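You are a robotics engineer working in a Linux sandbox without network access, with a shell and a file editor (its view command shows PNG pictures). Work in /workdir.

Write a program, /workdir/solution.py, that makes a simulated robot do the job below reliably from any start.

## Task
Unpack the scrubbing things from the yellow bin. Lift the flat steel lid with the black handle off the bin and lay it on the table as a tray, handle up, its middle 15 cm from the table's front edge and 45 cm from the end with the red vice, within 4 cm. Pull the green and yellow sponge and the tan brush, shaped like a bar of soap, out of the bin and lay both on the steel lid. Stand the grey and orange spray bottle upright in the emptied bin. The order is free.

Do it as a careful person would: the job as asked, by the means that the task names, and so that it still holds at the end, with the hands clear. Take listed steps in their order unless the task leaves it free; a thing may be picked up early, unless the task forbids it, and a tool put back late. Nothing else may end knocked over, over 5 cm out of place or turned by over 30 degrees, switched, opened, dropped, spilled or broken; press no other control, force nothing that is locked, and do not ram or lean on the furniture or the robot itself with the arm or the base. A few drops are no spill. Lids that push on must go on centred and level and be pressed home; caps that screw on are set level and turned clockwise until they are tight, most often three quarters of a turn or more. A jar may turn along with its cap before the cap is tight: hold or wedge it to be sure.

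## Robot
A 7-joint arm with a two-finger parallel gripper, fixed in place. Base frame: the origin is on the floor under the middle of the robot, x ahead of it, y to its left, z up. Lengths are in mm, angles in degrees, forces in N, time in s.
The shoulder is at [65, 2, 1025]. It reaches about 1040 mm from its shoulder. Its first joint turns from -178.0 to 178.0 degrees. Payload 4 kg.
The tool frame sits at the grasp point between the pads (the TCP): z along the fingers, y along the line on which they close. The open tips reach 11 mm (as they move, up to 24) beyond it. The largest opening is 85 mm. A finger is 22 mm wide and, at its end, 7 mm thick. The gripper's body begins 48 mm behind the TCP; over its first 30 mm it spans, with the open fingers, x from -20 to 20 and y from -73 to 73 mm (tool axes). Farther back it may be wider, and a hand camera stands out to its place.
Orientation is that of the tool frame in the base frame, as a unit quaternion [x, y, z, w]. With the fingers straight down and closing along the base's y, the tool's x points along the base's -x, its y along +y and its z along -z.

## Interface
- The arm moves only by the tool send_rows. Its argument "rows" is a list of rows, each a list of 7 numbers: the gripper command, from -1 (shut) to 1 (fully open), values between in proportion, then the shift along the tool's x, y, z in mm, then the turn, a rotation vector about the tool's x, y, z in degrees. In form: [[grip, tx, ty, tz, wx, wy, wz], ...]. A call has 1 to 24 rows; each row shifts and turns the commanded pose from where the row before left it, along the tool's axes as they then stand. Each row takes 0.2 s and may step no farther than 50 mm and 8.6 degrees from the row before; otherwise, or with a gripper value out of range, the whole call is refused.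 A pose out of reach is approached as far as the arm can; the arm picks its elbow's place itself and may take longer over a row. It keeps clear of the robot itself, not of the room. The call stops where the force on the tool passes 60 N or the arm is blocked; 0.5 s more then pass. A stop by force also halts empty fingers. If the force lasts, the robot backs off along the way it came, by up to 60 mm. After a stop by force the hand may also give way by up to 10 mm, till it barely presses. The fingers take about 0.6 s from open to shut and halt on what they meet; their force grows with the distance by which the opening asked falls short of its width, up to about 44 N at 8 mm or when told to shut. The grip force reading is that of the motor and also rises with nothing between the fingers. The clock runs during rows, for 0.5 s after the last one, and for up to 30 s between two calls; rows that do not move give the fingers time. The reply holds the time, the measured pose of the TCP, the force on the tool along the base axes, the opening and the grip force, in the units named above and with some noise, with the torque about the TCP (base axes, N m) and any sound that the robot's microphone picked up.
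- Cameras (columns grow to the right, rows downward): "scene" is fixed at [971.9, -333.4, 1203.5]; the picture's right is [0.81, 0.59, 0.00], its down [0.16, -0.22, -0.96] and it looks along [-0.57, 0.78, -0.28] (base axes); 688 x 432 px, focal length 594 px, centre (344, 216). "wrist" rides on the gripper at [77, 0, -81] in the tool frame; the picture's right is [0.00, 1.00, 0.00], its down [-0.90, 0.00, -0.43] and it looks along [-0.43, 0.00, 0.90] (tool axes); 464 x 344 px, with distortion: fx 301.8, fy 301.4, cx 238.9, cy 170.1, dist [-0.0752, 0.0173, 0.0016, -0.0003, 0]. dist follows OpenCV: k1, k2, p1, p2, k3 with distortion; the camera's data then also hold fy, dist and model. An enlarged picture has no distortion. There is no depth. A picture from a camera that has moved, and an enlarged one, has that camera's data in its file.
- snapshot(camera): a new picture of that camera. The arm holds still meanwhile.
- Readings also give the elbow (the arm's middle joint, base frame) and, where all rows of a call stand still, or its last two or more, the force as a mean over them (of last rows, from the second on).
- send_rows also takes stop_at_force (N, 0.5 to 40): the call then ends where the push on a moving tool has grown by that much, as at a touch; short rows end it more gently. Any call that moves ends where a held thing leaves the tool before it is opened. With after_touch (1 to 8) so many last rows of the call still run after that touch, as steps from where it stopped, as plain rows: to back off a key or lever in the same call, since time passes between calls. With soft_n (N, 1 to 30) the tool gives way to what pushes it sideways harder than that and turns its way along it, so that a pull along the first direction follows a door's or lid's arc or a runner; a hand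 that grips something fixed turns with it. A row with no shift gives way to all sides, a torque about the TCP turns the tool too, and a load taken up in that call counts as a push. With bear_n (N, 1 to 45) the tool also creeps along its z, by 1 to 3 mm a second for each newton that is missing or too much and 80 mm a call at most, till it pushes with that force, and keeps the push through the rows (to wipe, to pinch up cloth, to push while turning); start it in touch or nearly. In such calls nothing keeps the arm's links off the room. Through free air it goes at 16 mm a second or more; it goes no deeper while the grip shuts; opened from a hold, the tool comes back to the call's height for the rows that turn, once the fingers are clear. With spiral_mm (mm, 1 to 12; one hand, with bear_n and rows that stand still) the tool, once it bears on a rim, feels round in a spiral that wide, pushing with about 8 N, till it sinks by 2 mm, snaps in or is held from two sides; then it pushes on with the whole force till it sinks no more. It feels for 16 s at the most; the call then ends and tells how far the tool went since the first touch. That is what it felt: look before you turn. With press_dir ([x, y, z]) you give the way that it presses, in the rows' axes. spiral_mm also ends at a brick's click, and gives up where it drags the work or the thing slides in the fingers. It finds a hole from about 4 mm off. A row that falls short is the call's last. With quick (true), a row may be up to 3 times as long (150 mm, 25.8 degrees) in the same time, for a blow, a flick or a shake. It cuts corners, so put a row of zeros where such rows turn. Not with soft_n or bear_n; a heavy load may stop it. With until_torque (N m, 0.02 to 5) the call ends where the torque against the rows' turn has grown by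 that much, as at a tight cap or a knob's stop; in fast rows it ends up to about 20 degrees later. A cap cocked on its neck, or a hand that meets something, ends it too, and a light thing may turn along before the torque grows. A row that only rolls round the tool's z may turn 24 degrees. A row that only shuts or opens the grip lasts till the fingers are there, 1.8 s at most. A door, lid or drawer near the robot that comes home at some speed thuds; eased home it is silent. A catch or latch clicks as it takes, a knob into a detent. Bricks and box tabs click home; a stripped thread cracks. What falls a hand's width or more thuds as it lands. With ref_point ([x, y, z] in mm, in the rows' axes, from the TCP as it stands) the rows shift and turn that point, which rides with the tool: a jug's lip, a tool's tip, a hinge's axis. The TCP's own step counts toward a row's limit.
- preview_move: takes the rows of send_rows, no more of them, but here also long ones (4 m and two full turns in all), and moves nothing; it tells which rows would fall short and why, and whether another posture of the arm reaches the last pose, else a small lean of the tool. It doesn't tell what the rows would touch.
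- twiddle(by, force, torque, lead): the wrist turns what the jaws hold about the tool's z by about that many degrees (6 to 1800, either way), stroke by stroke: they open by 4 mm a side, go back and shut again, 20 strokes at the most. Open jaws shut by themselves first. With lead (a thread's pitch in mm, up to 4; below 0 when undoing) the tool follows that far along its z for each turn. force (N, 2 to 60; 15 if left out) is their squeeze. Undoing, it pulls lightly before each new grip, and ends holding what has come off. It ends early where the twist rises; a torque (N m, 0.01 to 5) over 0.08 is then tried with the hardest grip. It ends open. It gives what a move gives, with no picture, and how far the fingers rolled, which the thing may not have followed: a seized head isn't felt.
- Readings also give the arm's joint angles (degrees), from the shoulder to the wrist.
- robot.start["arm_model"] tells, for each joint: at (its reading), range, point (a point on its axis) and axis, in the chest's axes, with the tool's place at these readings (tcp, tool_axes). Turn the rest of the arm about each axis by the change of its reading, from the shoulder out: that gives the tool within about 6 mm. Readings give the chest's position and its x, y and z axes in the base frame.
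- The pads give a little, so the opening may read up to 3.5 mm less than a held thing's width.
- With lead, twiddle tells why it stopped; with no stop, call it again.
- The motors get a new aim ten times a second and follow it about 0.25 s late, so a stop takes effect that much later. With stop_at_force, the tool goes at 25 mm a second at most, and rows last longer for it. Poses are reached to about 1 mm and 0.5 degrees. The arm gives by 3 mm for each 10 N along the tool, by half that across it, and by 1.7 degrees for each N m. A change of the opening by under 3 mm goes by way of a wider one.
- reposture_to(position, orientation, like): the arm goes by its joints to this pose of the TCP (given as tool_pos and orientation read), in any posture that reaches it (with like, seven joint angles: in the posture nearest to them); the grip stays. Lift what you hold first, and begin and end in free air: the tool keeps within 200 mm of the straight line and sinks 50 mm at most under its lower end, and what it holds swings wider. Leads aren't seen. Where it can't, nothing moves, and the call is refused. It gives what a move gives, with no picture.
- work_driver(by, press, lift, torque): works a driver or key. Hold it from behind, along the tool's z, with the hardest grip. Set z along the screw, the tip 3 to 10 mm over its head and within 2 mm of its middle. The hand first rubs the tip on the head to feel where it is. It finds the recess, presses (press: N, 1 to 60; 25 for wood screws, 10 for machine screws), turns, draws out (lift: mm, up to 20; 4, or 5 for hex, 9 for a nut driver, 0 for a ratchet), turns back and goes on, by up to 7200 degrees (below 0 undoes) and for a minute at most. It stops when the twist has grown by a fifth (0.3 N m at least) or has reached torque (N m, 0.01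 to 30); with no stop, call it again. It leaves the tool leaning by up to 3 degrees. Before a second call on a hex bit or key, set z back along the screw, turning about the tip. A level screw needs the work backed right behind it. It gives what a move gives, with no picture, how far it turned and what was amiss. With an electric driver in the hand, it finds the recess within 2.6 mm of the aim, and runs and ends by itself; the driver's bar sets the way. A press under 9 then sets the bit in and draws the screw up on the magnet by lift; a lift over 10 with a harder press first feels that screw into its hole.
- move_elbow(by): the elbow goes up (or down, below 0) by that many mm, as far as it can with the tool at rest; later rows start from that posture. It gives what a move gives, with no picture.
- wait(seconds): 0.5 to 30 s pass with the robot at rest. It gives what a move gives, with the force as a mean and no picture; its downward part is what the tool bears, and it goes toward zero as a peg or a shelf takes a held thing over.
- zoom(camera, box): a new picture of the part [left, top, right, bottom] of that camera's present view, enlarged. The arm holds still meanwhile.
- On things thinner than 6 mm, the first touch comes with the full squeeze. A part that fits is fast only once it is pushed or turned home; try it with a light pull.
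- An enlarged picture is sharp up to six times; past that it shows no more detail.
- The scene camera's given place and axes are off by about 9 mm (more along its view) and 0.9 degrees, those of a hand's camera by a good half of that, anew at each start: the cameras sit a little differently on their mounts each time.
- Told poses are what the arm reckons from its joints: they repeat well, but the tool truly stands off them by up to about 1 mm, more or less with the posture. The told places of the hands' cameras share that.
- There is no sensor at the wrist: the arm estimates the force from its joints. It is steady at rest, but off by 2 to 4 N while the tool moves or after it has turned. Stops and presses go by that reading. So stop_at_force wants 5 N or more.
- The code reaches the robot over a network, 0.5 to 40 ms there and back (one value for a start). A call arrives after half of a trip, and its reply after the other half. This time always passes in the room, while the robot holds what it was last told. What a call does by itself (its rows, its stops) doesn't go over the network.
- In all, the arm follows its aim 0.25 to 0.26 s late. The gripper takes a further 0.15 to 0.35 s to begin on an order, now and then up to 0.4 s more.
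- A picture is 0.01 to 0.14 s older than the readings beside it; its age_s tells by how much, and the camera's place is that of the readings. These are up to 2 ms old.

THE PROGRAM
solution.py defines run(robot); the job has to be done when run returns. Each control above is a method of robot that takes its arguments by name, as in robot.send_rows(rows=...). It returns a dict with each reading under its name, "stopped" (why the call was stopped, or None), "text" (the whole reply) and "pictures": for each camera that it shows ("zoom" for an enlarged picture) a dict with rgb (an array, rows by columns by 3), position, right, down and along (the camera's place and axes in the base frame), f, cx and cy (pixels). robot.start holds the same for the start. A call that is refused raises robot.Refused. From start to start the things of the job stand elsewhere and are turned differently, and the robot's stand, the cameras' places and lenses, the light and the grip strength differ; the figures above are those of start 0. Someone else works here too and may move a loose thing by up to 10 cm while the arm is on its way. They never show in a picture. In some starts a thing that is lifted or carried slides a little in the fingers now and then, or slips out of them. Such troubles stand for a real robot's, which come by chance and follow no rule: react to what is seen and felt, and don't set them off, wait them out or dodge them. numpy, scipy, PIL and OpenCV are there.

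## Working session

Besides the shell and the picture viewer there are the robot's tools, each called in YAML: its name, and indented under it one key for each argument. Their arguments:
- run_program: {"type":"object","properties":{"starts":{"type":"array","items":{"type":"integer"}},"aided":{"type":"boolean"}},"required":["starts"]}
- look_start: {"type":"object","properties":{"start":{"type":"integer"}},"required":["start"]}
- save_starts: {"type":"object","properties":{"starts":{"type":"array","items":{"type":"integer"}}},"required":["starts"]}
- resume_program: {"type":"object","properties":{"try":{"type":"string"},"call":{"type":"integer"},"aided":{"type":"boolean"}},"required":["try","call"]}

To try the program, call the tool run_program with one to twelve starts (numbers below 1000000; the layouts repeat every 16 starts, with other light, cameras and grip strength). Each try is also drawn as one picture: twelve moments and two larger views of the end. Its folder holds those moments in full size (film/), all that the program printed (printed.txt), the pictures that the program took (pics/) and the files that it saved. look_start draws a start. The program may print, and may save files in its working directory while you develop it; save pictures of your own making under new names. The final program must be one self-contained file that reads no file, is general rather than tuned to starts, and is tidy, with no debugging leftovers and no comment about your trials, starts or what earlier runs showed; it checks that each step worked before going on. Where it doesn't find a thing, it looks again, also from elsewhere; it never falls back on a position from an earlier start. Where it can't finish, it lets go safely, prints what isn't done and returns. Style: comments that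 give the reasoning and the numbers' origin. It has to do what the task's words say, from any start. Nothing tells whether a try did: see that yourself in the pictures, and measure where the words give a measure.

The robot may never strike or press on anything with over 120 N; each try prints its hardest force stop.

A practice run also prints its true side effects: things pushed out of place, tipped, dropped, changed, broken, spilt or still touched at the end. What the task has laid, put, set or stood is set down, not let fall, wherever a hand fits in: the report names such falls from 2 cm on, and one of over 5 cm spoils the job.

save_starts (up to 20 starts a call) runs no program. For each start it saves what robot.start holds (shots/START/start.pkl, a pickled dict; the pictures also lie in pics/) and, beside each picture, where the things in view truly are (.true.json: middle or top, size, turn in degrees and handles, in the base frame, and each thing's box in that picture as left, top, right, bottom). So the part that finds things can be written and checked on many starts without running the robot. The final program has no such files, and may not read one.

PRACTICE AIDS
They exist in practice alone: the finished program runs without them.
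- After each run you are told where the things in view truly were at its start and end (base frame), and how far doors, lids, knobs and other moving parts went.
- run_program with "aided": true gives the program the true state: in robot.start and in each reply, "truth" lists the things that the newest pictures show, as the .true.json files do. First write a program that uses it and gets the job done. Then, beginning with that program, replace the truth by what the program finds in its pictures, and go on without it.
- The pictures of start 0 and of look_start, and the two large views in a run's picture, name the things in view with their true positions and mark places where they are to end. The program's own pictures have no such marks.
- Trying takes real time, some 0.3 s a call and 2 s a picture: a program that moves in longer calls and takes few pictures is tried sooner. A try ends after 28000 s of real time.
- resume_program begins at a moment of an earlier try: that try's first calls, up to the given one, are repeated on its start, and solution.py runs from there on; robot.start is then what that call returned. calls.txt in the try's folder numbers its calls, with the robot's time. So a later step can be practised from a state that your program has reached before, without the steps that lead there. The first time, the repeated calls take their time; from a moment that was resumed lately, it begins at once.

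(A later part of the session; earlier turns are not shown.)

```bash
cd /workdir && sed -n 500,990p dev/main.py
```

```text
def truly_aslant(name, free, flat):
    """Whether the free match is to be believed over the flat one.  It always fits a little better."""
    (free_score, aslant), (score, level) = free, flat
    tilt = abs(wrap(np.subtract(aslant[3:], level[3:]))).max()
    higher = np.subtract(*(on_thing(name, place, THINGS[name].parts[0][1].mean(0))[2] for place in (aslant, level)))
    return score < THINGS[name].sure or free_score > score + 0.04 and (tilt > 10 or higher > 7)


def candidates(name, pictures, z, tips=((0, 0),)):
    """Rough matches of a thing that rests at height z, tipped by one of those (pitch, roll); the best first."""
    thing, starts, picks = THINGS[name], [], []
    for (colour, x, height), picture, tip in product(thing.marks, pictures, tips):
        level = on_thing(name, Place(np.zeros(2), z, 0, *tip), (x, 0, height))[2]
        for area, xy in picture.blobs(colour, level)[:12]:
            if area > 60:
                turned = [anchored(name, (x, 0, height), np.r_[xy, level], yaw, *tip)._replace(z=z)
                          for yaw in range(0, thing.period, 15)]
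                scored = best_first((agreement(name, place, [picture], 12), place) for place in turned)
                starts += [(agreement(name, place, pictures, 12), place) for _, place in scored[:4]]
    for score, place in best_first(settle(name, place, pictures, (16, 8, 4))
                                   for _, place in best_first(starts)[:12 + len(tips)]):
        if all(distance(place.xy, other.xy) > 10 or abs(wrap(np.subtract(place[2:], other[2:]))).max() > 15
               for _, other in picks):
            picks.append((score, place))
    return picks


def locate(name, pictures, z, believed=None):
    """The best match of a thing that stands at height z, or lies there as it is believed to: (score, place)."""
    picks = [place for _, place in candidates(name, pictures, z)[:4]]
    if name == 'bin' and picks:  # only the notch tells its front from its back
        picks.append(picks[0]._replace(yaw=picks[0].yaw + 180))
    if believed:
        picks.append(flattened(believed)._replace(z=z))
    return best_first([refine(name, place, pictures) for place in picks] + [(0, None)])[0]


def plate_rim(place, grown=0):
    """Points along the edge of the lid's plate, their outward normals, and the plate's own normal."""
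    length, width, thickness = THINGS['lid'].size
    points, normals = [], []
    for side in (-1, 1):
        for x in np.arange(8 - length / 2, length / 2 - 7, 6):
            points.append((x, side * (width / 2 + grown), thickness))
            normals.append((0, side, 0))
        for y in np.arange(6 - width / 2, width / 2 - 5, 6):
            points.append((side * (length / 2 + grown), y, thickness))
            normals.append((side, 0, 0))
    origin, axes = frame('lid', place)
    return origin + points @ axes.T, normals @ axes.T, axes[:, 2]


def rim_edges(picture, place, reach):
    """The sharpest change of tone within reach of each rim point: its pixel, which points have one, which show."""
    points, normals, up = plate_rim(place)
    lines = points[:, None] + np.arange(-reach - 1, reach + 1.1, 0.5)[:, None] * normals[:, None]
    tones = np.mean([picture.sample(picture.rgb, lines + k * np.cross(up, normals)[:, None]) for k in (-2, 0, 2)], 0)
    jumps = np.linalg.norm(tones[:, 4:] - tones[:, :-4], axis=2)
    sharpest = jumps.argmax(1)
    showing = picture.sample(picture.free, lines).min(1) > 0.99
    found = showing & (jumps.max(1) > 0.025) & (sharpest > 0) & (sharpest < jumps.shape[1] - 1)
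    return picture.project(lines[np.arange(len(lines)), sharpest + 2])[found], found, showing


# How far each unknown of a plate fit may be off: x, y, z, yaw, pitch, roll, the widening of the plate by blur,
# and the shift and the turn of the camera's mount.  The mount is about 5 mm and half a degree off in all,
# mostly along its view; till that is known, it makes the plate seem higher or lower.
LEVEL = (20, 20, 4, 10, 0, 0, 1)
ASLANT = (20, 20, 20, 10, 10, 10, 1)
CALIBRATING = (20, 20, 0, 10, 0, 0, 1, 3, 3, 4, 0.3, 0.3, 0.3)


def fit_plate(pictures, place, spread):
    """Fit the plate's outline to edges, as bare steel has no colour of its own.

    The camera's mount can be fitted too: its error moves with the hand and the lid does not, so
    views from several sides tell the two apart.
    Returns the share of the visible rim that has an edge within 1.5 mm, the place and the mount.
    """
    guess = np.r_[frame('lid', place)[0], place[2:], np.zeros(len(spread) - 6)]

    def unpack(offsets):
        x = guess + offsets * spread
        return anchored('lid', (0, 0, 0), x[:3], *x[3:6]), x[6], x[7:]

    def misses(offsets):
        lid, grown, mount = unpack(offsets)
        points, normals, up = plate_rim(lid, grown)
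        out = []
        for picture, (pixels, found, _) in zip(pictures, edges):
            if len(mount):
                picture.remount(mount)
            if found.any():
                out += list(((picture.on_plane(pixels, points[0], up) - points[found]) * normals[found]).sum(1))
        return np.array(out)

    fit = np.zeros(len(spread))
    if spread is CALIBRATING:  # till the mount is known, each picture shows the plate at a place of its own
        own = [locate('lid', [picture], place.z, place)[1] or place for picture in pictures]
        edges = [rim_edges(picture, place._replace(xy=lid.xy), 6) for picture, lid in zip(pictures, own)]
        fit = least_squares(lambda x: np.r_[misses(x) / 1.3, x], fit, loss='soft_l1').x
    for reach in (12, 6, 3):
        edges = [rim_edges(picture, unpack(fit)[0], reach) for picture in pictures]
        cap = reach / 4  # so that stray edges have little say
        fit = least_squares(lambda x: np.r_[cap * np.tanh(misses(x) / cap) / 1.3, x], fit).x
        close = (abs(misses(fit)) < 1.5).sum()
    lid, _, mount = unpack(fit)
    showing = sum(edge[2].sum() for edge in edges)
    return close / max(showing, 80), lid if tipped(lid) else lid._replace(z=place.z), mount


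def table_edge(pictures, origin, normal, offsets, span):
    """The line across which the wood begins, going along the normal from the origin.

    Returns the length over which that is seen, and the offset.  Offsets are 3 mm apart, and span
    lists the places along the line, 20 mm apart.
    """
    grid = to_world(Place(origin, TABLE, normal), np.stack(np.broadcast_arrays(offsets[:, None], span, 0), -1))
    seen = sum(picture.sample(picture.free, grid) for picture in pictures)
    wood, light = (sum(picture.sample(picture.free * image(picture), grid) for picture in pictures) / (seen + 1e-3)
                   for image in (lambda picture: picture.colour('wood'), lambda picture: picture.rgb[..., 0]))
    steps = np.zeros(len(offsets))
    # The tint is noisy, so it is compared over up to 18 mm each way; the step in brightness sharpens the line.
    for k, tone in [(k, 2 * wood) for k in range(1, 7)] + [(1, 10 * np.log(light + 0.05))] * 2:
        both = (seen[2 * k:] > 0.5) & (seen[:-2 * k] > 0.5)
        steps[k:-k] += (np.clip(tone[2 * k:] - tone[:-2 * k], -1, 1) * both).sum(1) * 20 / 8
    return steps.max(), offsets[steps.argmax()]


def front_edge(pictures, origin, normals, offsets):
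    """The best such line of several headings: the length seen, and a place on it that heads into the table."""
    span = np.arange(-1000, 1001, 20)
    length, offset, normal = max((*table_edge(pictures, origin, a, offsets, span), a) for a in normals)
    return length, Place(origin + offset * heading(normal), TABLE, normal)


# ---------------------------------------------------------------- moving

class Arm:
    """Straight moves of the tool, and what the arm can reach."""

    def __init__(self, robot):
        self.robot, self.state, self.grip = robot, robot.start, 1.0
        self.shoulder = np.array([60., 0., 1025.])

    @property
    def opening(self):
        return self.state['gripper_width']

    @property
    def pose(self):
        return pose_of(np.array(self.state['tool_pos']), Rotation.from_quat(self.state['orientation']).as_matrix())

    def azimuth(self, point):
        return bearing(point[:2] - self.shoulder[:2])

    def to_wrist(self, pose):
        """The line from the shoulder to the wrist's centre, which is 310 behind the TCP."""
        return on_tool(pose, (0, 0, -310)) - self.shoulder

    def roll_of(self, pose):
        """About what the last joint reads in that pose, with the elbow on top."""
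        return wrap(pose.yaw - self.azimuth(pose.p))

    def wound_up(self):
        """With the elbow on top the first joint points at the wrist.  Far from that, the elbow sags."""
        return abs(wrap(self.state['joint angles'][0] - bearing(self.to_wrist(self.pose)))) > 60

    def reaches(self, pose):
        """The links from the shoulder to the wrist are 421 and 314 long.

        The limits keep the elbow bent, the wrist ahead of the robot's body, its bend under 112 and its
        roll off its stops.
        """
        line = self.to_wrist(pose)
        span = np.linalg.norm(line)
        ahead = line[:2] @ heading(self.azimuth(pose.p)) > 100 and (line[0] > -10 or abs(line[1]) > 350)
        if not (ahead and 300 < span < 718 and -130 < self.roll_of(pose) < 150):
            return False
        slope = np.arcsin(line[2] / span) - np.arccos((span ** 2 + 314 ** 2 - 421 ** 2) / (2 * span * 314))
        forearm = np.r_[heading(bearing(line)) * np.cos(slope), np.sin(slope)]
        return forearm @ tool_axes(pose)[:, 2] > np.cos(np.radians(112))

    def between(self, a, b, shares):
        """Poses on the line from a to b.  The hand turns the way that does not wind up the wrist."""
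        turn = wrap(self.azimuth(b.p) - self.azimuth(a.p)) + self.roll_of(b) - self.roll_of(a)
        return [Pose(a.p + s * (b.p - a.p), a.yaw + s * turn, a.lean + s * (b.lean - a.lean),
                     a.roll + s * (b.roll - a.roll)) for s in shares]

    def send(self, rows, **options):
        try:
            self.state = self.robot.send_rows(rows=np.array(rows, float).tolist(), **options)
        except self.robot.Refused as why:
            raise Setback(f'the move was refused ({why})') from why
        return self.state['stopped']

    def move(self, goal, speed=200, **options):
        """Go straight to the goal at that many mm/s.  Returns why it stopped short, or None."""
        last = self.pose
        turn = np.linalg.norm(np.subtract(self.between(last, goal, [1])[0][1:], last[1:]))
        # A row takes 0.2 s and may turn by 8.6 degrees.  Longer moves ease in and out.
        count = int(np.ceil(max(distance(goal.p, last.p) / (0.2 * speed), turn / min(8, speed / 22), 0.1)))
        steps = np.array([1.] * count if options or count < 2 else [0.3, 0.7] + [1.] * (count - 1) + [0.7, 0.3])
        rows = []
        for pose in self.between(last, goal, np.cumsum(steps) / steps.sum()):
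            back = tool_axes(last).T
            rows.append([self.grip, *back @ (pose.p - last.p),
                         *Rotation.from_matrix(back @ tool_axes(pose)).as_rotvec(degrees=True)])
            last = pose
        for first in range(0, len(rows), 24):
            stopped = self.send(rows[first:first + 24], **options)
            if stopped:
                return stopped
        return None

    def is_at(self, goal, within=6):
        turn = Rotation.from_matrix(tool_axes(self.pose).T @ tool_axes(goal)).magnitude()
        return distance(goal.p, self.pose.p) < within and np.degrees(turn) < within / 2

    def go(self, goal, speed=200):
        """A move on which nothing should be met or lost.  Returns whether the hand got there.

        An elbow that has drifted sideways runs the wrist into its stops, so it is raised for a second try.
        """
        for again in (False, True):
            if again:
                self.state = self.robot.move_elbow(by=400)
            stopped = self.move(goal, speed)
            if stopped and "robot's body" not in stopped:  # that is the arm keeping its distance, not a touch
                raise Setback(stopped)
            if self.is_at(goal):
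                return True
        return False

    def swing_to(self, pose):
        """Go by the joints, and end with the elbow on top.  Returns whether there was such a way."""
        try:
            self.state = self.robot.reposture_to(
                position=pose.p.tolist(), orientation=Rotation.from_matrix(tool_axes(pose)).as_quat().tolist(),
                like=[bearing(self.to_wrist(pose)), 15, 0, 80, 0, 70, self.roll_of(pose)])
        except self.robot.Refused:
            return False
        if self.state['stopped']:
            raise Setback(self.state['stopped'])
        return True

    def feel(self, goal, force):
        """Creep to the goal.  Returns how far short of it the hand was held up.

        The force reading wanders by up to 4 N, so a touch counts only if a second try gets no farther.
        """
        short = np.inf
        while 'force' in (self.move(goal, 22, stop_at_force=force) or ''):
            short, before = distance(goal.p, self.pose.p), short
            if short > before - 3:
                break
        return distance(goal.p, self.pose.p)

    def open_to(self, opening):
        """The fingers start up to 0.75 s late, so wait till they have come to rest."""
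        self.grip = np.clip(opening / 42.5 - 1, -1, 1)
        for _ in range(4):
            before = self.opening
            self.send([[self.grip, 0, 0, 0, 0, 0, 0]] * 3)
            if abs(self.opening - opening) < 1.5 or abs(self.opening - before) < 0.5:
                break


# ---------------------------------------------------------------- the job

class Job:
    def __init__(self, robot):
        self.robot, self.arm = robot, Arm(robot)
        self.cast, self.mount = np.ones(3), np.zeros(6)
        self.at = {}          # where each thing was last seen or left
        self.fixtures = []    # further obstacles
        self.goal = None      # the lid's place on the table
        self.load = np.zeros((0, 3))  # points of the held thing, in tool axes
        self.failed = []      # poses that the hand did not get to
        self.fallen = set()   # things that left the fingers and have not been set down since
        self.bottle_seen = False
        self.grip = GRIPS['lid']  # how the thing that is being moved is held
        self.tries = Counter()
        self.undone = list(ORDER)

    # ---- getting about

    def obstacles(self, *but):
        return self.fixtures + [block for name, place in self.at.items() if name not in but
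                                for block in columns(name, place)]

    def hazards(self):
        """The odds and ends on the table are under 70 mm high; the bottle may be anywhere till it is seen."""
        return self.obstacles() + [Block(np.zeros(2), 0, 4e3, 4e3, TABLE + (70 if self.bottle_seen else 230))]

    def lifted(self, pose, z):
        """The pose brought up to height z, and drawn in toward the shoulder till it is in reach."""
        inward = -np.r_[heading(self.arm.azimuth(pose.p)), 0]
        high = raised(pose, max(0, z - pose.p[2]))
        poses = (high._replace(p=high.p + k * inward) for k in range(0, 300, 10))
        return next((q for q in poses if self.arm.reaches(q)), pose)

    def travel(self, goal, speed=200):
        """Go by the lowest route that keeps 30 mm from everything, or no less than its ends do.

        Returns whether the hand got there.
        """
        arm, start = self.arm, self.arm.pose
        skin = np.vstack([hand_points(arm.opening), self.load, self.load + (0, 0, self.grip.droop)])
        blocks = self.hazards()
        needed = np.minimum(30, np.minimum(*(clearances(on_tool(end, skin), blocks) for end in (start, goal))) - 2)
        lower, higher = sorted((start.p[2], goal.p[2]))
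        # The shares of the way at which the climb begins, it ends, and the descent begins.
        profiles = [(0, 0, 1)]
        if len(self.load):  # which is safest low down
            profiles += [(0, 0, 0.5), (0, 0, 0.7), (0, 0.2, 1), (0.2, 0.3, 1), (0.35, 0.45, 1), (0.5, 0.6, 1)]
        routes = [[start, goal]]
        for z, shares in product(higher + np.arange(0, 300, 30), profiles):
            low, *high = arm.between(start, goal, shares)
            routes.append([start, raised(low, start.p[2] - low.p[2]), *(self.lifted(q, z) for q in high), goal])

        def cost(route):
            legs = list(zip(route, route[1:]))
            way = [q for a, b in legs for q in arm.between(a, b, np.linspace(0, 1, 20))]
            shortfall = (needed - clearances(np.array([on_tool(q, skin) for q in way]), blocks)).max()
            unreached = sum(not arm.reaches(q) for q in way) / 10
            exposure = sum(distance(a.p, b.p) * ((a.p[2] + b.p[2]) / 2 - lower + 50) for a, b in legs)
            return max(0, shortfall) + unreached + exposure / 5e4

        return all(arm.is_at(pose, 3) or arm.go(pose, speed) for pose in min(routes, key=cost)[1:])

    def unwind(self, goal=None):
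        """Reset the arm's posture, high above the bottle: over the goal if possible, else at half reach."""
        arm = self.arm
        azimuth = np.clip(arm.azimuth((goal or arm.pose).p), -60, 60)
        home = Pose(np.r_[arm.shoulder[:2] + 520 * heading(azimuth), SWING], azimuth, 18)
        if arm.pose.p[2] < SWING - 30 and not self.travel(self.lifted(arm.pose, SWING)):
            self.travel(home)
        for pose in [self.lifted(goal or home, SWING), home]:
            if min(pose.p[2], arm.pose.p[2]) > SWING - 30 and arm.swing_to(pose):
                return

    def get_to(self, pose):
        """Travel with the hand empty.  In straight moves a big turn of the hand drags the elbow aside."""
        arm = self.arm
        if abs(arm.roll_of(pose) - arm.roll_of(arm.pose)) < 60 and not arm.wound_up() and self.travel(pose):
            return True
        self.unwind(pose)
        return self.travel(pose)

    def viewpoint(self, target, away, slant=0, turn=0):
        """A pose from which the camera sees the target from about that far, slanting off the vertical.

        The camera sits at (77, 0, -81).  The middle of its view above the fingers is 18 degrees off their line.
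        """
        azimuth, skin, blocks = self.arm.azimuth(target), hand_points(85), self.hazards()
        sight = np.r_[-heading(18)[1], 0, heading(18)[0]]

        def cost(steeper, inward, aside, farther):
            return abs(steeper) + inward / 8 + abs(aside) / 2.5 + farther / 4

        options = product(range(-slant // 2, 49 - slant, 4), (0, 30, 60, 90), range(-100, 101, 20), (0, 60, 120))
        for steeper, inward, aside, farther in sorted(options, key=lambda option: cost(*option)):
            pose = Pose(np.zeros(3), azimuth + turn + aside, 18 + slant + steeper)
            camera = on_tool(pose, (away + farther) * sight + (77, 0, -81))
            pose = pose._replace(p=target - camera - np.r_[inward * heading(azimuth), 0])
            if self.arm.reaches(pose) and clearances(on_tool(pose, skin), blocks).min() > 25:
                return pose
        return None

    # ---- looking

    def picture(self):
        picture = Picture(self.robot.snapshot(camera='wrist')['pictures']['wrist'], self.cast, self.mount)
        for solid in finger_solids(self.arm.opening) + [self.load] * bool(len(self.load)):
            picture.hide(on_tool(self.arm.pose, solid))
        return picture

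    def look(self, xy, z, *views):
        """Pictures of a point, one for each (distance, slant, turn) that is in reach."""
        pictures = []
        for view in views:
            pose = self.viewpoint(np.r_[xy, z], *view)
            if pose:
                self.get_to(pose)
                if self.arm.grip < 1:
                    self.arm.open_to(85)
                pictures.append(self.picture())
        return pictures

    def sweep(self, azimuths):
        """Overviews from 600 mm above the table, each some 70 degrees wide.  The arm cannot fold back past 90."""
        pictures = []
        for azimuth in np.unique(np.clip(azimuths, -88, 88)):
            self.get_to(Pose(np.r_[self.arm.shoulder[:2] + 380 * heading(azimuth), TABLE + 490], azimuth, 48))
            pictures.append(self.picture())
        return pictures

    def host(self, name, place=None):
        """The bin or the lid, if the thing, where it is believed to be or at that place, is in or on it."""
        point = np.r_[(place or self.at[name]).xy, 0]
        return next((other for other in ('bin', 'lid') if name not in ('bin', 'lid') and other in self.at
                     and inset(point, other, self.at[other]) > 0), None)

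    def levels(self, name):
        """The heights at which to look for the thing's foot.  Table, lid and bin floor are within 4 mm."""
        return {'bin': [TABLE], 'lid': [TABLE + RIM, TABLE]}.get(name, [TABLE + 2])

    def grounded(self, name, place):
        """The place with the thing lying flat on what is under it."""
        on_rim = name == 'lid' and place.z > TABLE + RIM / 2
        return flattened(place)._replace(z=TABLE + {'bin': FLOOR, 'lid': 3, None: RIM * on_rim}[self.host(name, place)])

    def hide_walls(self, name, place, pictures):
        if name in SCRUBBERS:
            for picture in pictures:
                picture.hide_walls(self.at['bin'], np.r_[place.xy, place.z])

    def spot(self, name, pictures):
        """Take the thing's place from the pictures, if they show it lying flat."""
        score, place = best_first(locate(name, pictures, z, self.at.get(name)) for z in self.levels(name))[0]
        if score < THINGS[name].sure:
            return False
        if name == 'bottle' and truly_aslant(name, refine(name, place, pictures, free=True), (score, place)):
            return False
        self.at[name] = self.grounded(name, place)
        return True

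    def close_look(self, name, place):
        if name == 'bottle':  # from above, its head hides the rest
            pictures = self.look(place.xy, TABLE + 170, (330, 35, 35), (330, 35, -35))
        else:  # from straight above, the bin's low front looks much like its back
            pictures = self.look(place.xy, TABLE + 70, *[(420, 32)] * (name == 'bin'), (400,))
        self.hide_walls(name, place, pictures)
        return pictures

    def examine(self, name, rough):
        """Take the thing's place, however it lies, from three close views, if they show it."""
        slant = 34 if name in ('bottle', 'bin') else 20  # the steeper views see more of the bin's floor
        z = (rough.z + 2 * bounds(name, rough).top) / 3
        pictures = self.look(rough.xy, z, (360, slant, 55), (360, slant, -55), (360,))
        self.hide_walls(name, rough, pictures)
        pictures = [picture for picture in pictures if picture.share_in_view(name, rough) > 0.3]
        if len(pictures) < 2:
            return False
        # Each picture suggests its own starts: a roughly guessed tilt does not fit them all at once.
        starts = [rough] + [place for z, picture in product(self.levels(name), pictures)
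                            for _, place in candidates(name, [picture], z, TIPS[name])[:4]]
        free = best_first(refine(name, start, pictures, name != 'bin') for start in starts)[0]
        flat = best_first(refine(name, self.grounded(name, start), pictures) for start in starts + [free[1]])[0]
        if max(free[0], flat[0]) < THINGS[name].sure:
            return False
        self.at[name] = free[1] if truly_aslant(name, free, flat) else self.grounded(name, flat[1])
        return True

    def search(self, name):
        """Look where the thing was, at the bin and the lid, then over the whole table.  Examine what may be it."""
        def views():
            for point in [self.at[other].xy for other in (name, 'bin', 'lid') if other in self.at]:
                for view in ((480, 0, 0), (450, 25, 50), (450, 25, -50)):
                    yield self.look(point, TABLE + 70, view)
            for azimuth in self.arm.azimuth(self.at[name].xy) + np.array([0, -30, -60, 30, 60]):
                yield self.sweep([azimuth])

        examined = []
        for pictures in views():
            hints = best_first(hint for z in self.levels(name) for hint in candidates(name, pictures, z, TIPS[name]))
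            for score, rough in hints[:3]:
                if score > 0.7 * THINGS[name].sure and all(distance(rough.xy, xy) > 40 for xy in examined):
                    examined.append(rough.xy)
                    if self.examine(name, rough):
                        return
        self.tries[name] += 3  # such a search is worth one repeat only
        raise Setback(f'the {name} is not to be seen')

    def find(self, name):
        """Look at the thing from close by, and search for it if it has fallen or gone."""
        in_bin = self.host(name) == 'bin'
        if in_bin or name in self.fallen:
            self.find('bin')
        aim = self.at[name in SCRUBBERS and self.host(name) or name]
        for _ in range(0 if name in self.fallen else 2):
            pictures = self.close_look(name, aim)
            if not self.spot(name, pictures):
                break
            if distance(aim.xy, self.at[name].xy) < 100:  # else it was seen too far aside
                for other in set(SCRUBBERS) - self.fallen - {name}:
                    if in_bin and name in SCRUBBERS and other in self.at and self.host(other) == 'bin':
                        self.spot(other, pictures)
                return
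            aim = self.at[name]
```

```bash
cd /workdir && sed -n 990,1477p dev/main.py
```

```text
            aim = self.at[name]
        self.search(name)

    def still_there(self, name):
        """From the hand's present place, check that the thing has not been moved."""
        picture, believed = self.picture(), self.at[name]
        self.hide_walls(name, believed, [picture])
        # One close view cannot judge what is mostly hidden or leans, nor overrule the looks of four rounds;
        # the guarded move and the grip will tell.
        if (picture.share_in_view(name, believed) < 0.25 or tipped(believed) and name not in SCRUBBERS
                or self.tries[name] > 4):
            return
        score, place = settle(name, believed, [picture], (4, 2, 1))
        x, y, _ = abs(to_local(believed, np.r_[place.xy, 0]))
        shifted = x > 14 or y > 7 or abs(place.yaw - believed.yaw) > 9  # more than the open fingers allow for
        if score < 0.15 or shifted and score > agreement(name, believed, [picture]) + 0.06:
            raise Setback(f'the {name} is no longer where it was seen')

    # ---- the survey

    def survey(self):
        """Find the bin with its lid, the table's edges and the bottle, and tune the wrist camera."""
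        scene = self.robot.start['pictures']['scene']
        hints = [xy for area, xy in Picture(scene, tint(scene['rgb'])).blobs('yellow', TABLE + 55) if area > 4000]
        self.arm.open_to(85)
        overviews = self.sweep(self.arm.azimuth(hints[0] if hints else self.arm.pose.p) + np.arange(-66, 67, 33))
        self.cast = tint(np.array([picture.raw for picture in overviews]))
        for picture in overviews:
            picture.balance(self.cast)
            hints += [xy for area, xy in picture.blobs('yellow', TABLE + 55) if area > 1500]
        middles = [picture.on_plane(picture.lens[:2, 2], TABLE * UP)[0, :2] for picture in overviews]
        views = overviews + self.find_lid(hints[:6] + middles)
        # Left and right of the bin, as the robot sees it, there is mostly bare wood.
        beside = np.array([[(x, side * y, 0) for x in range(-50, 150, 8)]
                           for side in (-1, 1) for y in range(170, 450, 8)])
        beside = to_world(self.at['bin']._replace(yaw=self.arm.azimuth(self.at['bin'].xy)), beside)
        self.cast = tint(np.array([picture.sample(cv2.blur(picture.raw, (5, 5)), beside) for picture in views]))
        for picture in views:
            picture.balance(self.cast)
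            picture.remount(self.mount)
        self.measure_table(views)
        for name in SCRUBBERS:
            self.at[name] = self.at['bin']._replace(z=TABLE + FLOOR)
        _, bottle = best_first(locate('bottle', [picture], TABLE) for picture in overviews)[0]
        self.at['bottle'] = bottle or self.at['bin']._replace(xy=middles[0])
        self.find('bottle')
        self.bottle_seen = True

    def find_lid(self, hints):
        """Find the lid on the bin, and calibrate the wrist camera on it.  Returns the pictures used for that."""
        for xy in hints:
            if self.spot('lid', self.look(xy, TABLE + RIM, (450,))):
                lid = self.at['lid']
                # Opposite turns give the sideways error, two distances part shift from tilt, a slant gives depth.
                views = self.look(lid.xy, lid.z, (340, 0, 100), (280,), (380, 28), (340, 0, -100))
                support, place, mount = fit_plate(views, lid, CALIBRATING)
                if support > THINGS['lid'].sure:
                    self.mount, self.at['lid'] = mount, place
                    self.at['bin'] = place._replace(z=TABLE)
                    return views
        raise Setback('the lid is not to be seen')

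    def measure_table(self, pictures):
        """Find the front edge, the vice and the end beside it, and from them the lid's goal."""
        middle = self.at['bin'].xy
        azimuth = self.arm.azimuth(middle)
        for again in range(3):
            # The front edge runs between the robot and the bin.
            length, front = front_edge(pictures, middle, azimuth + np.arange(-75, 76, 2), np.arange(-450., -40, 3))
            reds = [blob for picture in pictures for blob in picture.blobs('red', TABLE + 55) if blob[0] > 4000]
            if length > 300 and reds:
                vice = best_first(reds)[0][1]
                self.fixtures = [Block(vice, front.yaw, 300, 240, TABLE + 150)]
                along = to_local(front, np.r_[vice, 0])[1]
                side = np.sign(along)
                for back, view in ((FROM_END - 50, (450,)), (0, (620 - 60 * again, 28))):
                    pictures += self.look(to_world(front, (200, along - side * back, 0))[:2], TABLE, view)
                # From before the table its front face shows too, and makes the edge seem 15 mm nearer.
                above = [picture for picture in pictures if to_local(front, picture.p)[0] > 20]
                length, front = front_edge(above or pictures, front.xy, front.yaw + np.arange(-3, 3.1, 0.25),
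                                           np.arange(-45., 55, 3))
                # The end is square to the front edge, and within 250 mm of the vice.
                depth, offset = table_edge(pictures, to_world(front, (300, along, 0))[:2], front.yaw - 90 * side,
                                           np.arange(-250., 250, 3), np.arange(-280, 281, 20))
                if length > 200 and depth > 120:
                    goal = to_world(front, (FROM_FRONT, along - side * (offset + FROM_END), 0))[:2]
                    self.goal = Place(goal, TABLE, front.yaw + 90)
                    return
            pictures += self.sweep(azimuth + np.array([-85, -45, 45, 85]) + 12 * again)
        raise Setback('the edges of the table are not to be seen')

    # ---- planning

    def roomiest(self, options, opening, blocks, rise):
        """Of (cost, pose, ...) options, those in reach, as (cost, clearance, pose, ...) with the best first.

        Coming within 8 mm of a block adds to the cost, and so does being like a pose that has failed.
        """
        skin, top, out = hand_points(opening), max(block.top for block in blocks) + 10, []
        for cost, pose, *rest in options:
            if self.arm.reaches(pose) and self.arm.reaches(raised(pose, rise)):
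                points = on_tool(pose, skin)
                near = [block for block in blocks if distance(block.xy, pose.p[:2]) < 200 + block.length]
                room = clearances(points[points[:, 2] < max(top, points[:, 2].min() + 1)], near)
                cost += sum(30 for failed in self.failed if distance(failed.p, pose.p) < 12
                            and abs(wrap(np.subtract(failed[1:], pose[1:]))).max() < 8)
                out.append((cost + (np.maximum(0, 8 - room) ** 2).sum() / 3, room.min(), pose, *rest))
        return sorted(out, key=lambda option: option[0])

    def on_table(self, xy):
        """Whether a small thing with its middle there keeps 60 mm from the front edge."""
        return to_local(self.goal, np.r_[xy, 0])[1] < FROM_FRONT - 60

    def rise(self, name, place):
        """How far above its grasp the hand comes and goes: the thing's foot then clears what is round it."""
        if name == 'bottle' and tipped(place):  # it is stood up, not lifted
            return 70
        if place.z < TABLE + RIM - 20 and inset(np.r_[place.xy, 0], 'bin', self.at['bin']) > -30:
            return RIM + (45 if name == 'bottle' else 30)
        return 45 if name == 'bottle' or place.z > TABLE + 50 else 100

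    def scrubber_grasps(self, name, place):
        """Ways to take the brush or the sponge across its width.

        The hand is 136 mm wide and the bin 142, so the hand may lean, roll, twist, and grip off the middle
        or less deep.  The few ways that fit are found by sampling, then sampling again round the best.
        """
        size, (origin, axes) = bounds(name, flattened(place)), frame(name, place)
        foot = origin + axes[:, 2] * THINGS[name].size[2] / 2 - UP * (size.top - place.z) / 2
        slack = self.grip.open - bounds(name, place).width - 9  # 4.5 mm a side is kept for errors
        blocks, rise = self.obstacles(name), self.rise(name, place)
        # flip, lean, roll, twist, shift along and across, height of the tips over the thing's foot
        low, high = np.array([-1, -25, -14, -25, -25, -5, 5]), np.array([1, 25, 14, 25, 25, 5, 15])

        def options(samples):
            for sample in np.clip(samples, low, high):
                flip, lean, roll, twist, x, y, gap = sample
                cos, sin = heading(twist)
                if size.width * (1 / cos - 1) + 22 * abs(sin) + 2 * abs(y) < slack:
                    point = foot + x * axes[:, 0] + np.r_[y * heading(place.yaw + 90), gap]
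                    pose = tips_at(point, size.width, place.yaw + twist + 180 * (flip > 0), lean, roll)
                    higher_tip = gap + size.width * abs(heading(roll)[1])
                    yield 1.5 * higher_tip + abs(lean) / 4 + abs(twist) / 3 + x * x / 30 + abs(y), pose, sample

        random = np.random.default_rng(0)
        ranked = self.roomiest(options(random.uniform(low, high, (4000, 7))), self.grip.open, blocks, rise)
        for spread in (0.12, 0.06, 0.03):
            best = np.reshape([option[-1] for option in ranked[:12]] * 40, (-1, 7))
            near = best + spread * (high - low) * random.normal(size=best.shape)
            ranked = sorted(ranked + self.roomiest(options(near), self.grip.open, blocks, rise), key=lambda o: o[0])
        return [option[:3] for option in ranked]

    def grasps(self, name, place):
        """The ways to take the thing, as (cost, clearance, pose) with the best first."""
        if name in SCRUBBERS:
            return self.scrubber_grasps(name, place)
        upright, blocks = place._replace(pitch=0, roll=0), self.obstacles(name)
        if name == 'lid':  # the pads' middle on the handle's bar, the tips 4 mm off the plate
            holds = [(0, Pose(to_world(upright, (0, 0, 31)), place.yaw + flip, lean))
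                     for flip, lean in product((0, 180), range(-20, 21, 5))]
        else:  # the head's flat sides over the neck, clear of the trigger, the tips just above the collar
            twists = range(-10, 11, 10) if tipped(place) else range(-30, 31, 10)  # as far as the opening allows
            holds = [(abs(twist), Pose(to_world(upright, (0, 0, 209)), place.yaw + flip + twist, lean))
                     for flip, lean, twist in product((0, 180), range(-45, 46, 5), twists)]
        if name == 'bottle' and tipped(place):  # or the neck under the trigger's tip, from the side or half from behind
            neck = to_world(upright, (0, 0, 145))
            for side, turn, lean, way in product((-1, 1), range(30, 101, 10), range(55, 91, 5), (-1, 1)):
                hold = Pose(neck, place.yaw + side * turn + 180 * (way < 0), way * lean)
                holds.append((lean / 3 - 15 + abs(turn - 80) / 5, backed(hold, 7)))
            blocks.append(Block(place.xy, 0, 900, 900, TABLE - 3))
        poses = [(cost, moved(name, hold, upright, place)) for cost, hold in holds]
        options = [(cost + abs(pose.lean) / 5 + abs(pose.roll) / 3, pose)
                   for cost, pose in poses if abs(pose.roll) < 75]
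        return self.roomiest(options, self.grip.open, blocks, self.rise(name, place))

    def berths(self, name, place):
        """The places where the thing may end, as (cost, place)."""
        if name == 'lid':  # lengthwise along the edge if it fits; up to 20 mm of the 40 allowed may go to clear the bin
            return [(abs(x) / 2 + 10 * (turn % 180 > 0),
                     Place(to_world(self.goal, (x, 0, 0))[:2], TABLE, self.goal.yaw + turn))
                    for turn, x in product(range(0, 360, 90), range(-20, 21, 5))]
        if name == 'bottle':  # in the middle, turned little and square to the walls if it can be
            box = self.at['bin']
            return [(abs(wrap(box.yaw + turn - place.yaw)) / 40 + 3 * (turn % 90 > 0),
                     Place(box.xy, TABLE + FLOOR, box.yaw + turn)) for turn in range(0, 360, 30)]
        lid, out = self.at['lid'], []
        pitch = place.pitch - np.clip(place.pitch, -40, 40)  # as much as the wrist can take out
        for turn, x, side in product(range(0, 360, 90), range(-90, 91, 15), (-1, 0, 1)):
            y = side * (70 - THINGS[name].size[turn % 180 == 0] / 2)  # 14 mm in from the plate's edge
            berth = Place(to_world(lid, (x, y, 0))[:2], lid.z + 3, lid.yaw + turn, pitch, place.roll)
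            margin = inset(footprint(name, berth), 'lid', lid)
            # The brush goes beside the handle, which leaves both ends for the sponge; both keep off the table's edge.
            if margin > 5:
                out.append((max(0, 14 - margin) ** 2 / 4 + abs(wrap(berth.yaw - place.yaw)) / 90
                            + abs(x) / 5 * (name == 'brush') + to_local(self.goal, np.r_[berth.xy, 0])[1] / 25, berth))
        return out

    def set_downs(self, name, place, grasp):
        """The poses from which a thing, taken at that place with that grasp, can be let go where it belongs."""
        place, options = as_held(name, place, grasp), []
        for cost, berth in self.berths(name, place):
            blocks = [block for block in self.obstacles(name) if block.top > berth.z + 1]
            room = clearances(footprint(name, berth), blocks).min()
            if room > 4:
                pose = moved(name, grasp, place, berth)._replace(roll=0)
                options.append((cost + max(0, 18 - room) ** 2 / 4, pose, berth))
        if not options:
            return []
        blocks = [block for block in self.obstacles(name) if block.top > TABLE + FLOOR + 1]
        ranked = self.roomiest(options, self.grip.open, blocks, self.rise(name, options[0][2]))
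        return [(pose, berth) for _, room, pose, berth in ranked if room > 1]

    def way_up(self, place):
        """Poses that raise the fallen bottle about its foot, and its end place.  The foot may slide to suit the arm."""
        foot, axes = frame('bottle', place)
        in_bin = inset(foot, 'bin', self.at['bin']) > 0
        # The foot rolls over its edge, 26 mm from its middle.
        middle = self.at['bin'].xy if in_bin else foot[:2] - 26 * axes[:2, 2]
        shifts = [np.zeros(2)] + [by * heading(a) for by in (40, 80, 120) for a in range(0, 360, 45) if not in_bin]
        skin = hand_points(self.grip.open)
        blocks = [block for block in self.obstacles('bottle') if block.top > TABLE + 5]
        ends = [(np.linalg.norm(shift) / 5 + abs(turn) / 10, Place(middle + shift, TABLE, place.yaw + turn))
                for shift, turn in product(shifts, range(-150, 151, 30))]
        ends = [(cost, end) for cost, end in ends
                if clearances(footprint('bottle', end), blocks).min() > 8 and (in_bin or self.on_table(end.xy))]
        grasps = [(cost, grasp) for cost, room, grasp in self.grasps('bottle', place) if room > 1][:20]
        for (_, grasp), (_, end) in sorted(product(grasps, ends), key=lambda pair: pair[0][0] + pair[1][0]):
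            way = [grasp]
            for share in np.linspace(0.1, 1, 7):
                stage = anchored('bottle', (0, 0, 0), foot + share * (np.r_[end.xy, 0] - foot),
                                 *(place[2:] + share * np.subtract(end[2:], place[2:])))
                # Once the bottle hangs, its foot is kept 15 mm up, as it may have slid in the fingers.
                way.append(moved('bottle', grasp, place, stage._replace(z=place.z + 3 + 12 * share ** 3)))
            if all(map(self.arm.reaches, way + [backed(way[-1], 70)])):
                if min(clearances(on_tool(pose, skin), blocks).min() for pose in way[2:]) > 6:
                    return way, end
        raise Setback('there is no way to stand the bottle up')

    # ---- handling

    def approach(self, above, pose):
        if not self.get_to(above):
            self.failed.append(pose)
            raise Setback('the arm does not reach there')

    def drag_clear(self, name):
        """Slide the brush or the sponge, with the shut fingertips on its back, to where the hand fits round it."""
        arm, place, blocks = self.arm, self.at[name], self.obstacles(name)
        if self.host(name) == 'bin':  # onto its middle line; the other scrubber may be nudged by 8 mm
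            spots = [to_world(self.at['bin'], (x, 0, 0))[:2] for x in range(-60, 61, 15)]
            # The bin's floor is 8 mm smaller all round than its rim.
            spots = [xy for xy in spots if inset(footprint(name, place._replace(xy=xy)), 'bin', self.at['bin']) > 10]
            others, least = self.obstacles(name, 'bin', 'lid'), -8
        else:
            spots = [place.xy + length * heading(turn) for turn, length in product(range(0, 360, 45), (25, 55))]
            others, least = [block for block in blocks if block.top > place.z + 4], 0
        ends = []
        for xy in spots:
            way = [footprint(name, place._replace(xy=place.xy + share * (xy - place.xy))) for share in (0.6, 1)]
            if distance(xy, place.xy) > 5 and clearances(np.array(way), others).min() > least and self.on_table(xy):
                ends += [(cost + 50 * (room < 2) + distance(xy, place.xy) / 5, xy)
                         for cost, room, _ in self.grasps(name, place._replace(xy=xy))[:1]]
        if not ends:
            raise Setback(f'there is no room to slide the {name}')
        shift = np.r_[min(ends, key=lambda end: end[0])[1] - place.xy, 0]
        top = np.r_[place.xy, bounds(name, place).top]
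        options = [((abs(lean) + abs(roll)) / 5, tips_at(top, 0, self.at['bin'].yaw + turn, lean, roll))
                   for turn, lean, roll in product(range(0, 360, 90), (-10, 0, 10), range(-20, 21, 5))]
        # A block moved back by the shift stands to the start of the stroke as the block does to its end.
        ranked = self.roomiest(options, 0, blocks + [b._replace(xy=b.xy - shift[:2]) for b in blocks], 150)
        if not ranked or ranked[0][1] < 0:
            raise Setback(f'the hand cannot get at the {name}')
        touch = ranked[0][2]
        self.approach(raised(touch, 130), touch)
        arm.open_to(0)
        if arm.feel(raised(touch, 10), 8) > 4:
            self.failed.append(touch)
            raise Setback(f'the hand met something above the {name}')
        # 5 mm into the sponge is about 3 N, too little to take the bin along; the hard brush stops the hand.
        depth = 1 if arm.move(raised(touch, -5), 15, stop_at_force=5) else 0
        touch = touch._replace(p=np.r_[touch.p[:2], arm.pose.p[2] - depth])
        arm.go(touch, 15)
        arm.go(touch._replace(p=touch.p + shift), 25)
        self.at[name] = place._replace(xy=place.xy + shift[:2])

    def holds(self):
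        return self.grip.least < self.arm.opening < self.grip.most and self.arm.state['finger_force'] > 1.5

    def take(self, name, grasp):
        """Come down round the thing, looking twice on the way, and grip it."""
        arm, place = self.arm, self.at[name]
        # At 38 mm from the grasp the tips are just short of the thing.  A tilted handle or neck is met head-on.
        near = backed(grasp, 38) if tipped(place) and name not in SCRUBBERS else raised(grasp, 38)
        self.approach(raised(near, self.rise(name, place) - 38), grasp)
        arm.open_to(self.grip.open)
        for pose in (near, grasp):
            self.still_there(name)
            # Among the odds and ends where it may have fallen, a shallower grip has to do.
            if arm.feel(pose, 8) > (11 if name in self.fallen and name in SCRUBBERS else 5):
                self.failed.append(grasp)
                raise Setback(f'the hand met something above the {name}')
        arm.open_to(self.grip.shut)
        if not self.holds():
            raise Setback(f'the fingers did not close on the {name}')

    def set_down(self, name, pose, berth):
        """Lower the thing till it bears, which is early if it has slid in the fingers.  Returns whether it is down."""
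        short = self.arm.feel(raised(pose, -12), 6) - 12
        if not self.holds():
            raise Setback(f'the {name} left the fingers')
        early = short - (45 if name == 'bottle' else 25)  # so far it can slide down the pads and still be held
        if early <= 0:
            self.fallen.discard(name)
        else:
            self.failed.append(pose)
            if early > self.grip.droop:  # something is in the way
                return False
            self.fallen.add(name)  # it dangled and may topple once it is let go, so it will be taken again
        self.at[name] = berth
        return True

    def target_moved(self, name):
        """Look past the held thing at the bin or the lid, and note its new place if it has been moved.

        Half hidden, it matches only half as well.  The bin may then seem 25 mm off, and the plate fits
        anywhere along its one visible edge, so the coloured outline has to agree clearly better too.
        """
        believed, pictures = self.at[name], [self.picture()]
        score, place = locate(name, pictures, TABLE, believed)
        if (score < 0.35 or distance(place.xy, believed.xy) < (30 if name == 'bin' else 12)
                or agreement(name, place, pictures) < agreement(name, believed, pictures) + 0.2):
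            return False
        self.at[name] = place
        return True

    def deliver(self, name, place, grasp):
        """Try up to three berths.  Returns whether the thing is down on one."""
        for _ in range(3):
            for pose, berth in self.set_downs(name, place, grasp)[:1]:
                above = raised(pose, self.rise(name, berth))
                if not self.travel(above, 130):
                    self.failed.append(pose)
                elif name == 'lid' or not self.target_moved('bin' if name == 'bottle' else 'lid'):
                    if self.set_down(name, pose, berth):
                        return True
                    self.arm.go(above, 70)
        return False

    def carry(self, name, place, grasp):
        """Lift the held thing and set it down where it belongs, or else back where it was."""
        arm, rise = self.arm, self.rise(name, place)
        # The bin's ledge begins 101 mm behind its middle; on the way up, draw the thing 14 mm clear of it.
        ledge = to_local(self.at['bin'], footprint(name, place))[:, 0].min() + 101 - 14
        shift = max(0, -ledge) if self.host(name, place) == 'bin' else 0
        out = grasp._replace(p=grasp.p + np.r_[shift * heading(self.at['bin'].yaw), 0])
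        why = f'there was no room to set the {name} down'
        try:
            for height in sorted({45, rise}):
                arm.go(raised(out, height), 70)
            if self.holds() and self.deliver(name, place, grasp):
                return
        except Setback as setback:
            why = str(setback)
        if not self.holds():
            self.fallen.add(name)
            self.bottle_seen &= name != 'bottle'
            raise Setback(f'the {name} left the fingers')
        try:
            self.travel(raised(out, rise), 130)
        finally:
            self.set_down(name, arm.pose._replace(p=np.r_[arm.pose.p[:2], grasp.p[2]]), place)
        raise Setback(why)

    def stand_up(self):
        """Stand the fallen bottle up where it lies; if the arm gives out, lay it down again."""
        arm, place = self.arm, self.at['bottle']
        way, end = self.way_up(place)
        try:
            self.take('bottle', way[0])
            self.fallen.add('bottle')
            gone = list(takewhile(lambda pose: arm.go(pose, 70), way))
            if len(gone) < len(way):
                self.failed.append(way[0])
                for pose in reversed(gone):
                    arm.go(pose, 70)
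                raise Setback('the arm does not reach to stand the bottle up')
            arm.feel(raised(way[-1], TABLE - place.z - 24), 6)
            self.at['bottle'] = end
        finally:
            arm.open_to(self.grip.open)
            arm.move(backed(arm.pose, 70), 70)  # out from under the head

    def transfer(self, name):
        """Take a thing to where it belongs.  Whatever happens, the hand ends empty and clear."""
        arm, place = self.arm, self.at[name]
        riders = {other: self.at[other] for other in SCRUBBERS
                  if name == 'lid' and other in self.at and self.host(other) == 'lid'}
        grasps = self.grasps(name, place)
        for other in riders:
            del self.at[other]
        grasp = next((pose for _, room, pose in grasps[:150] if room > 1 and self.set_downs(name, place, pose)), None)
        try:
            if grasp:
                self.take(name, grasp)
                solid = np.vstack([footprint(name, Place(np.zeros(2), 0, 0)), HULLS[name]])
                self.load = (on_thing(name, as_held(name, place, grasp), solid) - grasp.p) @ tool_axes(grasp)
                del self.at[name]
                self.carry(name, place, grasp)
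            elif name in SCRUBBERS:
                self.drag_clear(name)
            else:
                raise Setback(f'there is no way to take the {name} to its place')
        finally:
            self.load = np.zeros((0, 3))
            self.at.setdefault(name, place._replace(xy=arm.pose.p[:2]))
            for other, rider in riders.items():
                self.at[other] = rider._replace(xy=self.at['lid'].xy)
            if grasp:
                arm.open_to(self.grip.open)
            # Straight up, till the tips are 30 mm above the bottle, or above the bin's rim.
            top = TABLE + (230 if name == 'bottle' else RIM + 30 * (name == 'lid')) + 50
            arm.move(self.lifted(arm.pose, top), 100)

    # ---- the rounds

    def in_place(self, name):
        """Look whether the thing is where the task wants it."""
        if name == 'bottle' and self.host(name) != 'bin':
            self.find('bin')
        self.find(name)
        place = self.at[name]
        if name == 'lid':
            return not tipped(place) and place.z == TABLE and distance(place.xy, self.goal.xy) < 25
        if name == 'bottle':
            self.bottle_seen = True
            return not tipped(place) and self.host(name) == 'bin'
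        return (not place.pitch and self.host(name) == 'lid'
                and inset(footprint(name, place), 'lid', self.at['lid']) > -3)

    def one_round(self):
        """Check the things in their order and move the first that needs it.  Returns whether there was one.

        Each gets eight tries.  Without the lid in place the rest cannot be done.
        """
        self.undone = list(ORDER)
        # If one scrubber is hard to get, taking out the other makes room.
        for name in ('lid', *sorted(SCRUBBERS, key=lambda name: self.tries[name] // 3), 'bottle'):
            if self.tries[name] > 8 or name != 'lid' and 'lid' in self.undone:
                continue
            self.tries[name] += 1
            # What has fallen into its place is set down properly all the same, if that can be done.
            if self.in_place(name) and (name not in self.fallen or self.tries[name] > 6):
                self.tries[name] -= 1
                self.undone.remove(name)
            elif self.tries[name] <= 8:
                self.grip = grip_for(name, self.at[name])
                if name == 'bottle' and tipped(self.at[name]):
                    self.stand_up()
                else:
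                    self.transfer(name)
                return True
        return False

    def work(self):
        """Survey, three times at most.  Then go round till nothing is left that can be done, or the bin is lost."""
        while True:
            try:
                if not self.goal and self.tries['survey'] < 3:
                    self.tries['survey'] += 1
                    self.survey()
                if not self.goal or self.tries['bin'] > 3 or not self.one_round():
                    return
            except Setback as why:
                print(f'Looking again: {why}.')
                with suppress(Setback):
                    self.unwind()


def run(robot):
    job = Job(robot)
    try:
        job.work()
    except robot.Refused as why:
        print(f'Stopped: {why}.')
    if job.undone:
        print(f'Not in place, or not seen to be: {", ".join(job.undone)}.')
    else:
        print('Done: the lid is on the table with the brush and the sponge on it, and the bottle stands in the bin.')
```

```bash
cd /workdir && sed -n 60,80p runs/029_start404/calls.txt | cut -c1-200; grep -n "#6[4-9] \|#7[0-6] " -A2 runs/029_start404/out.txt | cut -c1-220 | head -60; cat dev/drop.py | head -50
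```

```text
60 152.8 s send_rows
61 154.3 s send_rows
62 154.3 s snapshot
63 159.7 s send_rows
64 160.8 s send_rows
65 160.8 s snapshot
66 163.2 s send_rows
67 165.2 s send_rows
68 166.3 s send_rows
69 168.2 s send_rows
70 171.0 s send_rows
71 175.9 s send_rows
72 178.7 s send_rows
73 178.7 s snapshot
74 184.5 s send_rows
75 184.5 s snapshot
76 190.1 s send_rows
77 191.6 s send_rows
78 192.7 s send_rows
79 195.0 s send_rows
80 198.0 s send_rows
92:  #64 t=160.8 take/feel [539.3, 465.0, 830.5] F [0.0, 0.4, -0.6] w 52.5 0.0 [ 56  54  27  67 -30  55  30] E1272  
93:  #65 pic 22 take/still_there
94-    still 0.40 [-1. -0.  0.] 0.0
95:  #66 t=163.2 take/feel [538.7, 465.5, 793.5] F [-0.8, 0.1, -0.3] w 52.5 0.1 [ 55  56  25  69 -31  50  32] E1256  
96:  #67 t=165.2 take/open_to [538.8, 465.5, 793.6] F [-0.7, 0.5, -1.1] w 35.9 23.6 [ 55  56  25  69 -31  50  32] E1257  
97:  #68 t=166.3 take/open_to [538.8, 465.5, 793.6] F [-0.6, 0.4, -1.1] w 35.9 23.2 [ 55  56  25  69 -31  50  32] E1257  
98:  #69 t=168.2 carry [531.9, 456.5, 838.4] F [-0.7, -0.3, -1.3] w 35.9 24.0 [ 56  52  27  70 -30  54  31] E1282  
99-      truth parts brush [534.0, 461.0, 781.0] -> [528.0, 452.0, 826.0] -124.0 0 rel [ -4.  -4. -12.]
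100:  #70 t=171.0 carry [532.8, 456.1, 948.7] F [-1.7, -1.1, -0.9] w 35.9 24.2 [ 56  45  28  61 -26  68  27] E1317  
101-      truth parts brush [528.0, 452.0, 826.0] -> [538.0, 466.0, 900.0] -124.0 60 rel [  5.  10. -49.]
102:  #71 t=175.9 carry/deliver/travel [376.0, 545.0, 948.1] F [2.2, -0.1, -0.5] w 35.9 23.6 [ 66  42  20  65 -22  68  50] E1334  
103-      truth bath lid [257.0, 664.0, 776.0] -> [250.0, 669.0, 776.0] -45.0 0 rel [-126.  124. -172.]
104-      truth sponge [479.0, 378.0, 780.0] -> [421.0, 436.0, 780.0] None None rel [  45. -109. -168.]
--
107:  #72 t=178.7 carry/deliver/travel [218.4, 631.3, 893.4] F [3.3, -2.3, 1.3] w 36.3 23.6 [ 74  50   8  58 -18  68  72] E1294  
108-      truth bath lid [250.0, 669.0, 776.0] -> [153.0, 741.0, 776.0] -51.0 0 rel [ -65.  110. -117.]
109-      truth sponge [421.0, 436.0, 780.0] -> [279.0, 500.0, 856.0] None None rel [  61. -131.  -37.]
--
114:  #73 pic 23 carry/deliver/target_moved
115-    locate lid 760 0.53 (149 747 z760 y129 p0 r0) true ([153.0, 741.0, 776.0], -51.0)
116:  #74 t=184.5 carry/deliver/travel [115.9, 706.0, 891.6] F [1.0, -1.3, -0.5] w 36.3 23.8 [ 85  58  10  42 -17  74  53] E1247  
117-      truth bath lid [153.0, 741.0, 776.0] -> [153.0, 744.0, 776.0] -50.0 0 rel [  37.   38. -116.]
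118-      truth sponge [274.0, 497.0, 855.0] -> [163.0, 533.0, 813.0] None None rel [  47. -173.  -79.]
--
121:  #75 pic 24 carry/deliver/target_moved
122-    locate lid 760 0.66 (175 720 z760 y130 p0 r0) true ([153.0, 744.0, 776.0], -50.0)
123:  #76 t=190.1 carry/deliver/set_down/feel [116.1, 706.4, 825.8] F [-0.1, 1.9, -0.2] w 35.7 23.1 [ 86  61  10  48 -19  65  55] E1228 stopped in row 18: the force on the tool changed by as much as was asked; the comman
124-      truth parts brush [117.0, 706.0, 848.0] -> [123.0, 695.0, 790.0] -51.0 5 rel [  7. -11. -36.]
125-  #77 t=191.6 carry/deliver/set_down/feel [115.2, 707.1, 820.0] F [0.9, 0.7, -0.7] w 35.7 23.0 [ 85  61  10  48 -19  64  55] E1226 stopped in row 4: the force on the tool changed by as much as was asked; the commande

# ======================= development only: let things go on purpose, to practise picking them up
H = dict(budget=None, armed=set(), back=False, home=None)
_carry = Job.carry
def carry(self, name, place, grasp):
    if 'rng' not in H:
        H['rng'] = np.random.default_rng(SEED + int(self.robot.start['pictures']['scene']['rgb'].sum())); H['armed'] = set(DROPS)
    if name == 'bottle' and H['home'] is None: H['home'] = place
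    if DROPS.get(name, 0) > 0 and name in H['armed'] and not H['back']:
        d = distance(place.xy, self.at['bin'].xy if name == 'bottle' else self.goal.xy)
        H['budget'] = H['rng'].uniform(*{'bottle': (60 + 0.2 * d, d + 170), 'lid': (50, d + 110)}.get(name, (50, d + 200))); H['name'] = name; H['job'] = self
    try: return _carry(self, name, place, grasp)
    finally: H['budget'] = None
Job.carry = carry
_hmove = Arm.move
def hmove(self, goal, speed=200, **k):
    if H['budget'] is not None:
        d = distance(goal.p, self.pose.p)
        if d > H['budget']:
            _hmove(self, self.between(self.pose, goal, [H['budget'] / d])[0], speed, **k); H['budget'] = None
            name = H['name']; DROPS[name] -= 1; H['job'].tries[name] = 0; H['job'].failed = []
            if name == 'bottle': H['armed'].discard(name)
            print('DROP', name, self.pose.p - (0, 0, TABLE), 'bin-local', to_local(H['job'].at['bin'], self.pose.p)[:2])
            self.open_to(self.opening + 14); self.send([[self.grip, 0, 0, 0, 0, 0, 0]] * 5)
            self.open_to(0)
            raise Setback('let go on purpose')
        H['budget'] -= d
    return _hmove(self, goal, speed, **k)
Arm.move = hmove
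_berths = Job.berths
def berths(self, name, place):
    if not H['back']: return _berths(self, name, place)
    return [(H['rng'].uniform(0, 20), H['home']._replace(yaw=yaw)) for yaw in range(0, 360, 30)]
Job.berths = berths
_round = Job.one_round
def one_round(self):
    if max(self.tries.values(), default=0) > 5: print('HARNESS gives up', self.tries); return False
    if _round(self): return True
    if self.undone or DROPS.get('bottle', 0) <= 0: return False
    print('HARNESS takes the bottle out again'); H['back'] = True; self.grip = GRIPS['bottle']
    try: self.transfer('bottle')
    finally: H['back'] = False
    H['armed'].add('bottle'); self.tries['bottle'] = 0; self.failed = []
    return True
Job.one_round = one_round
```

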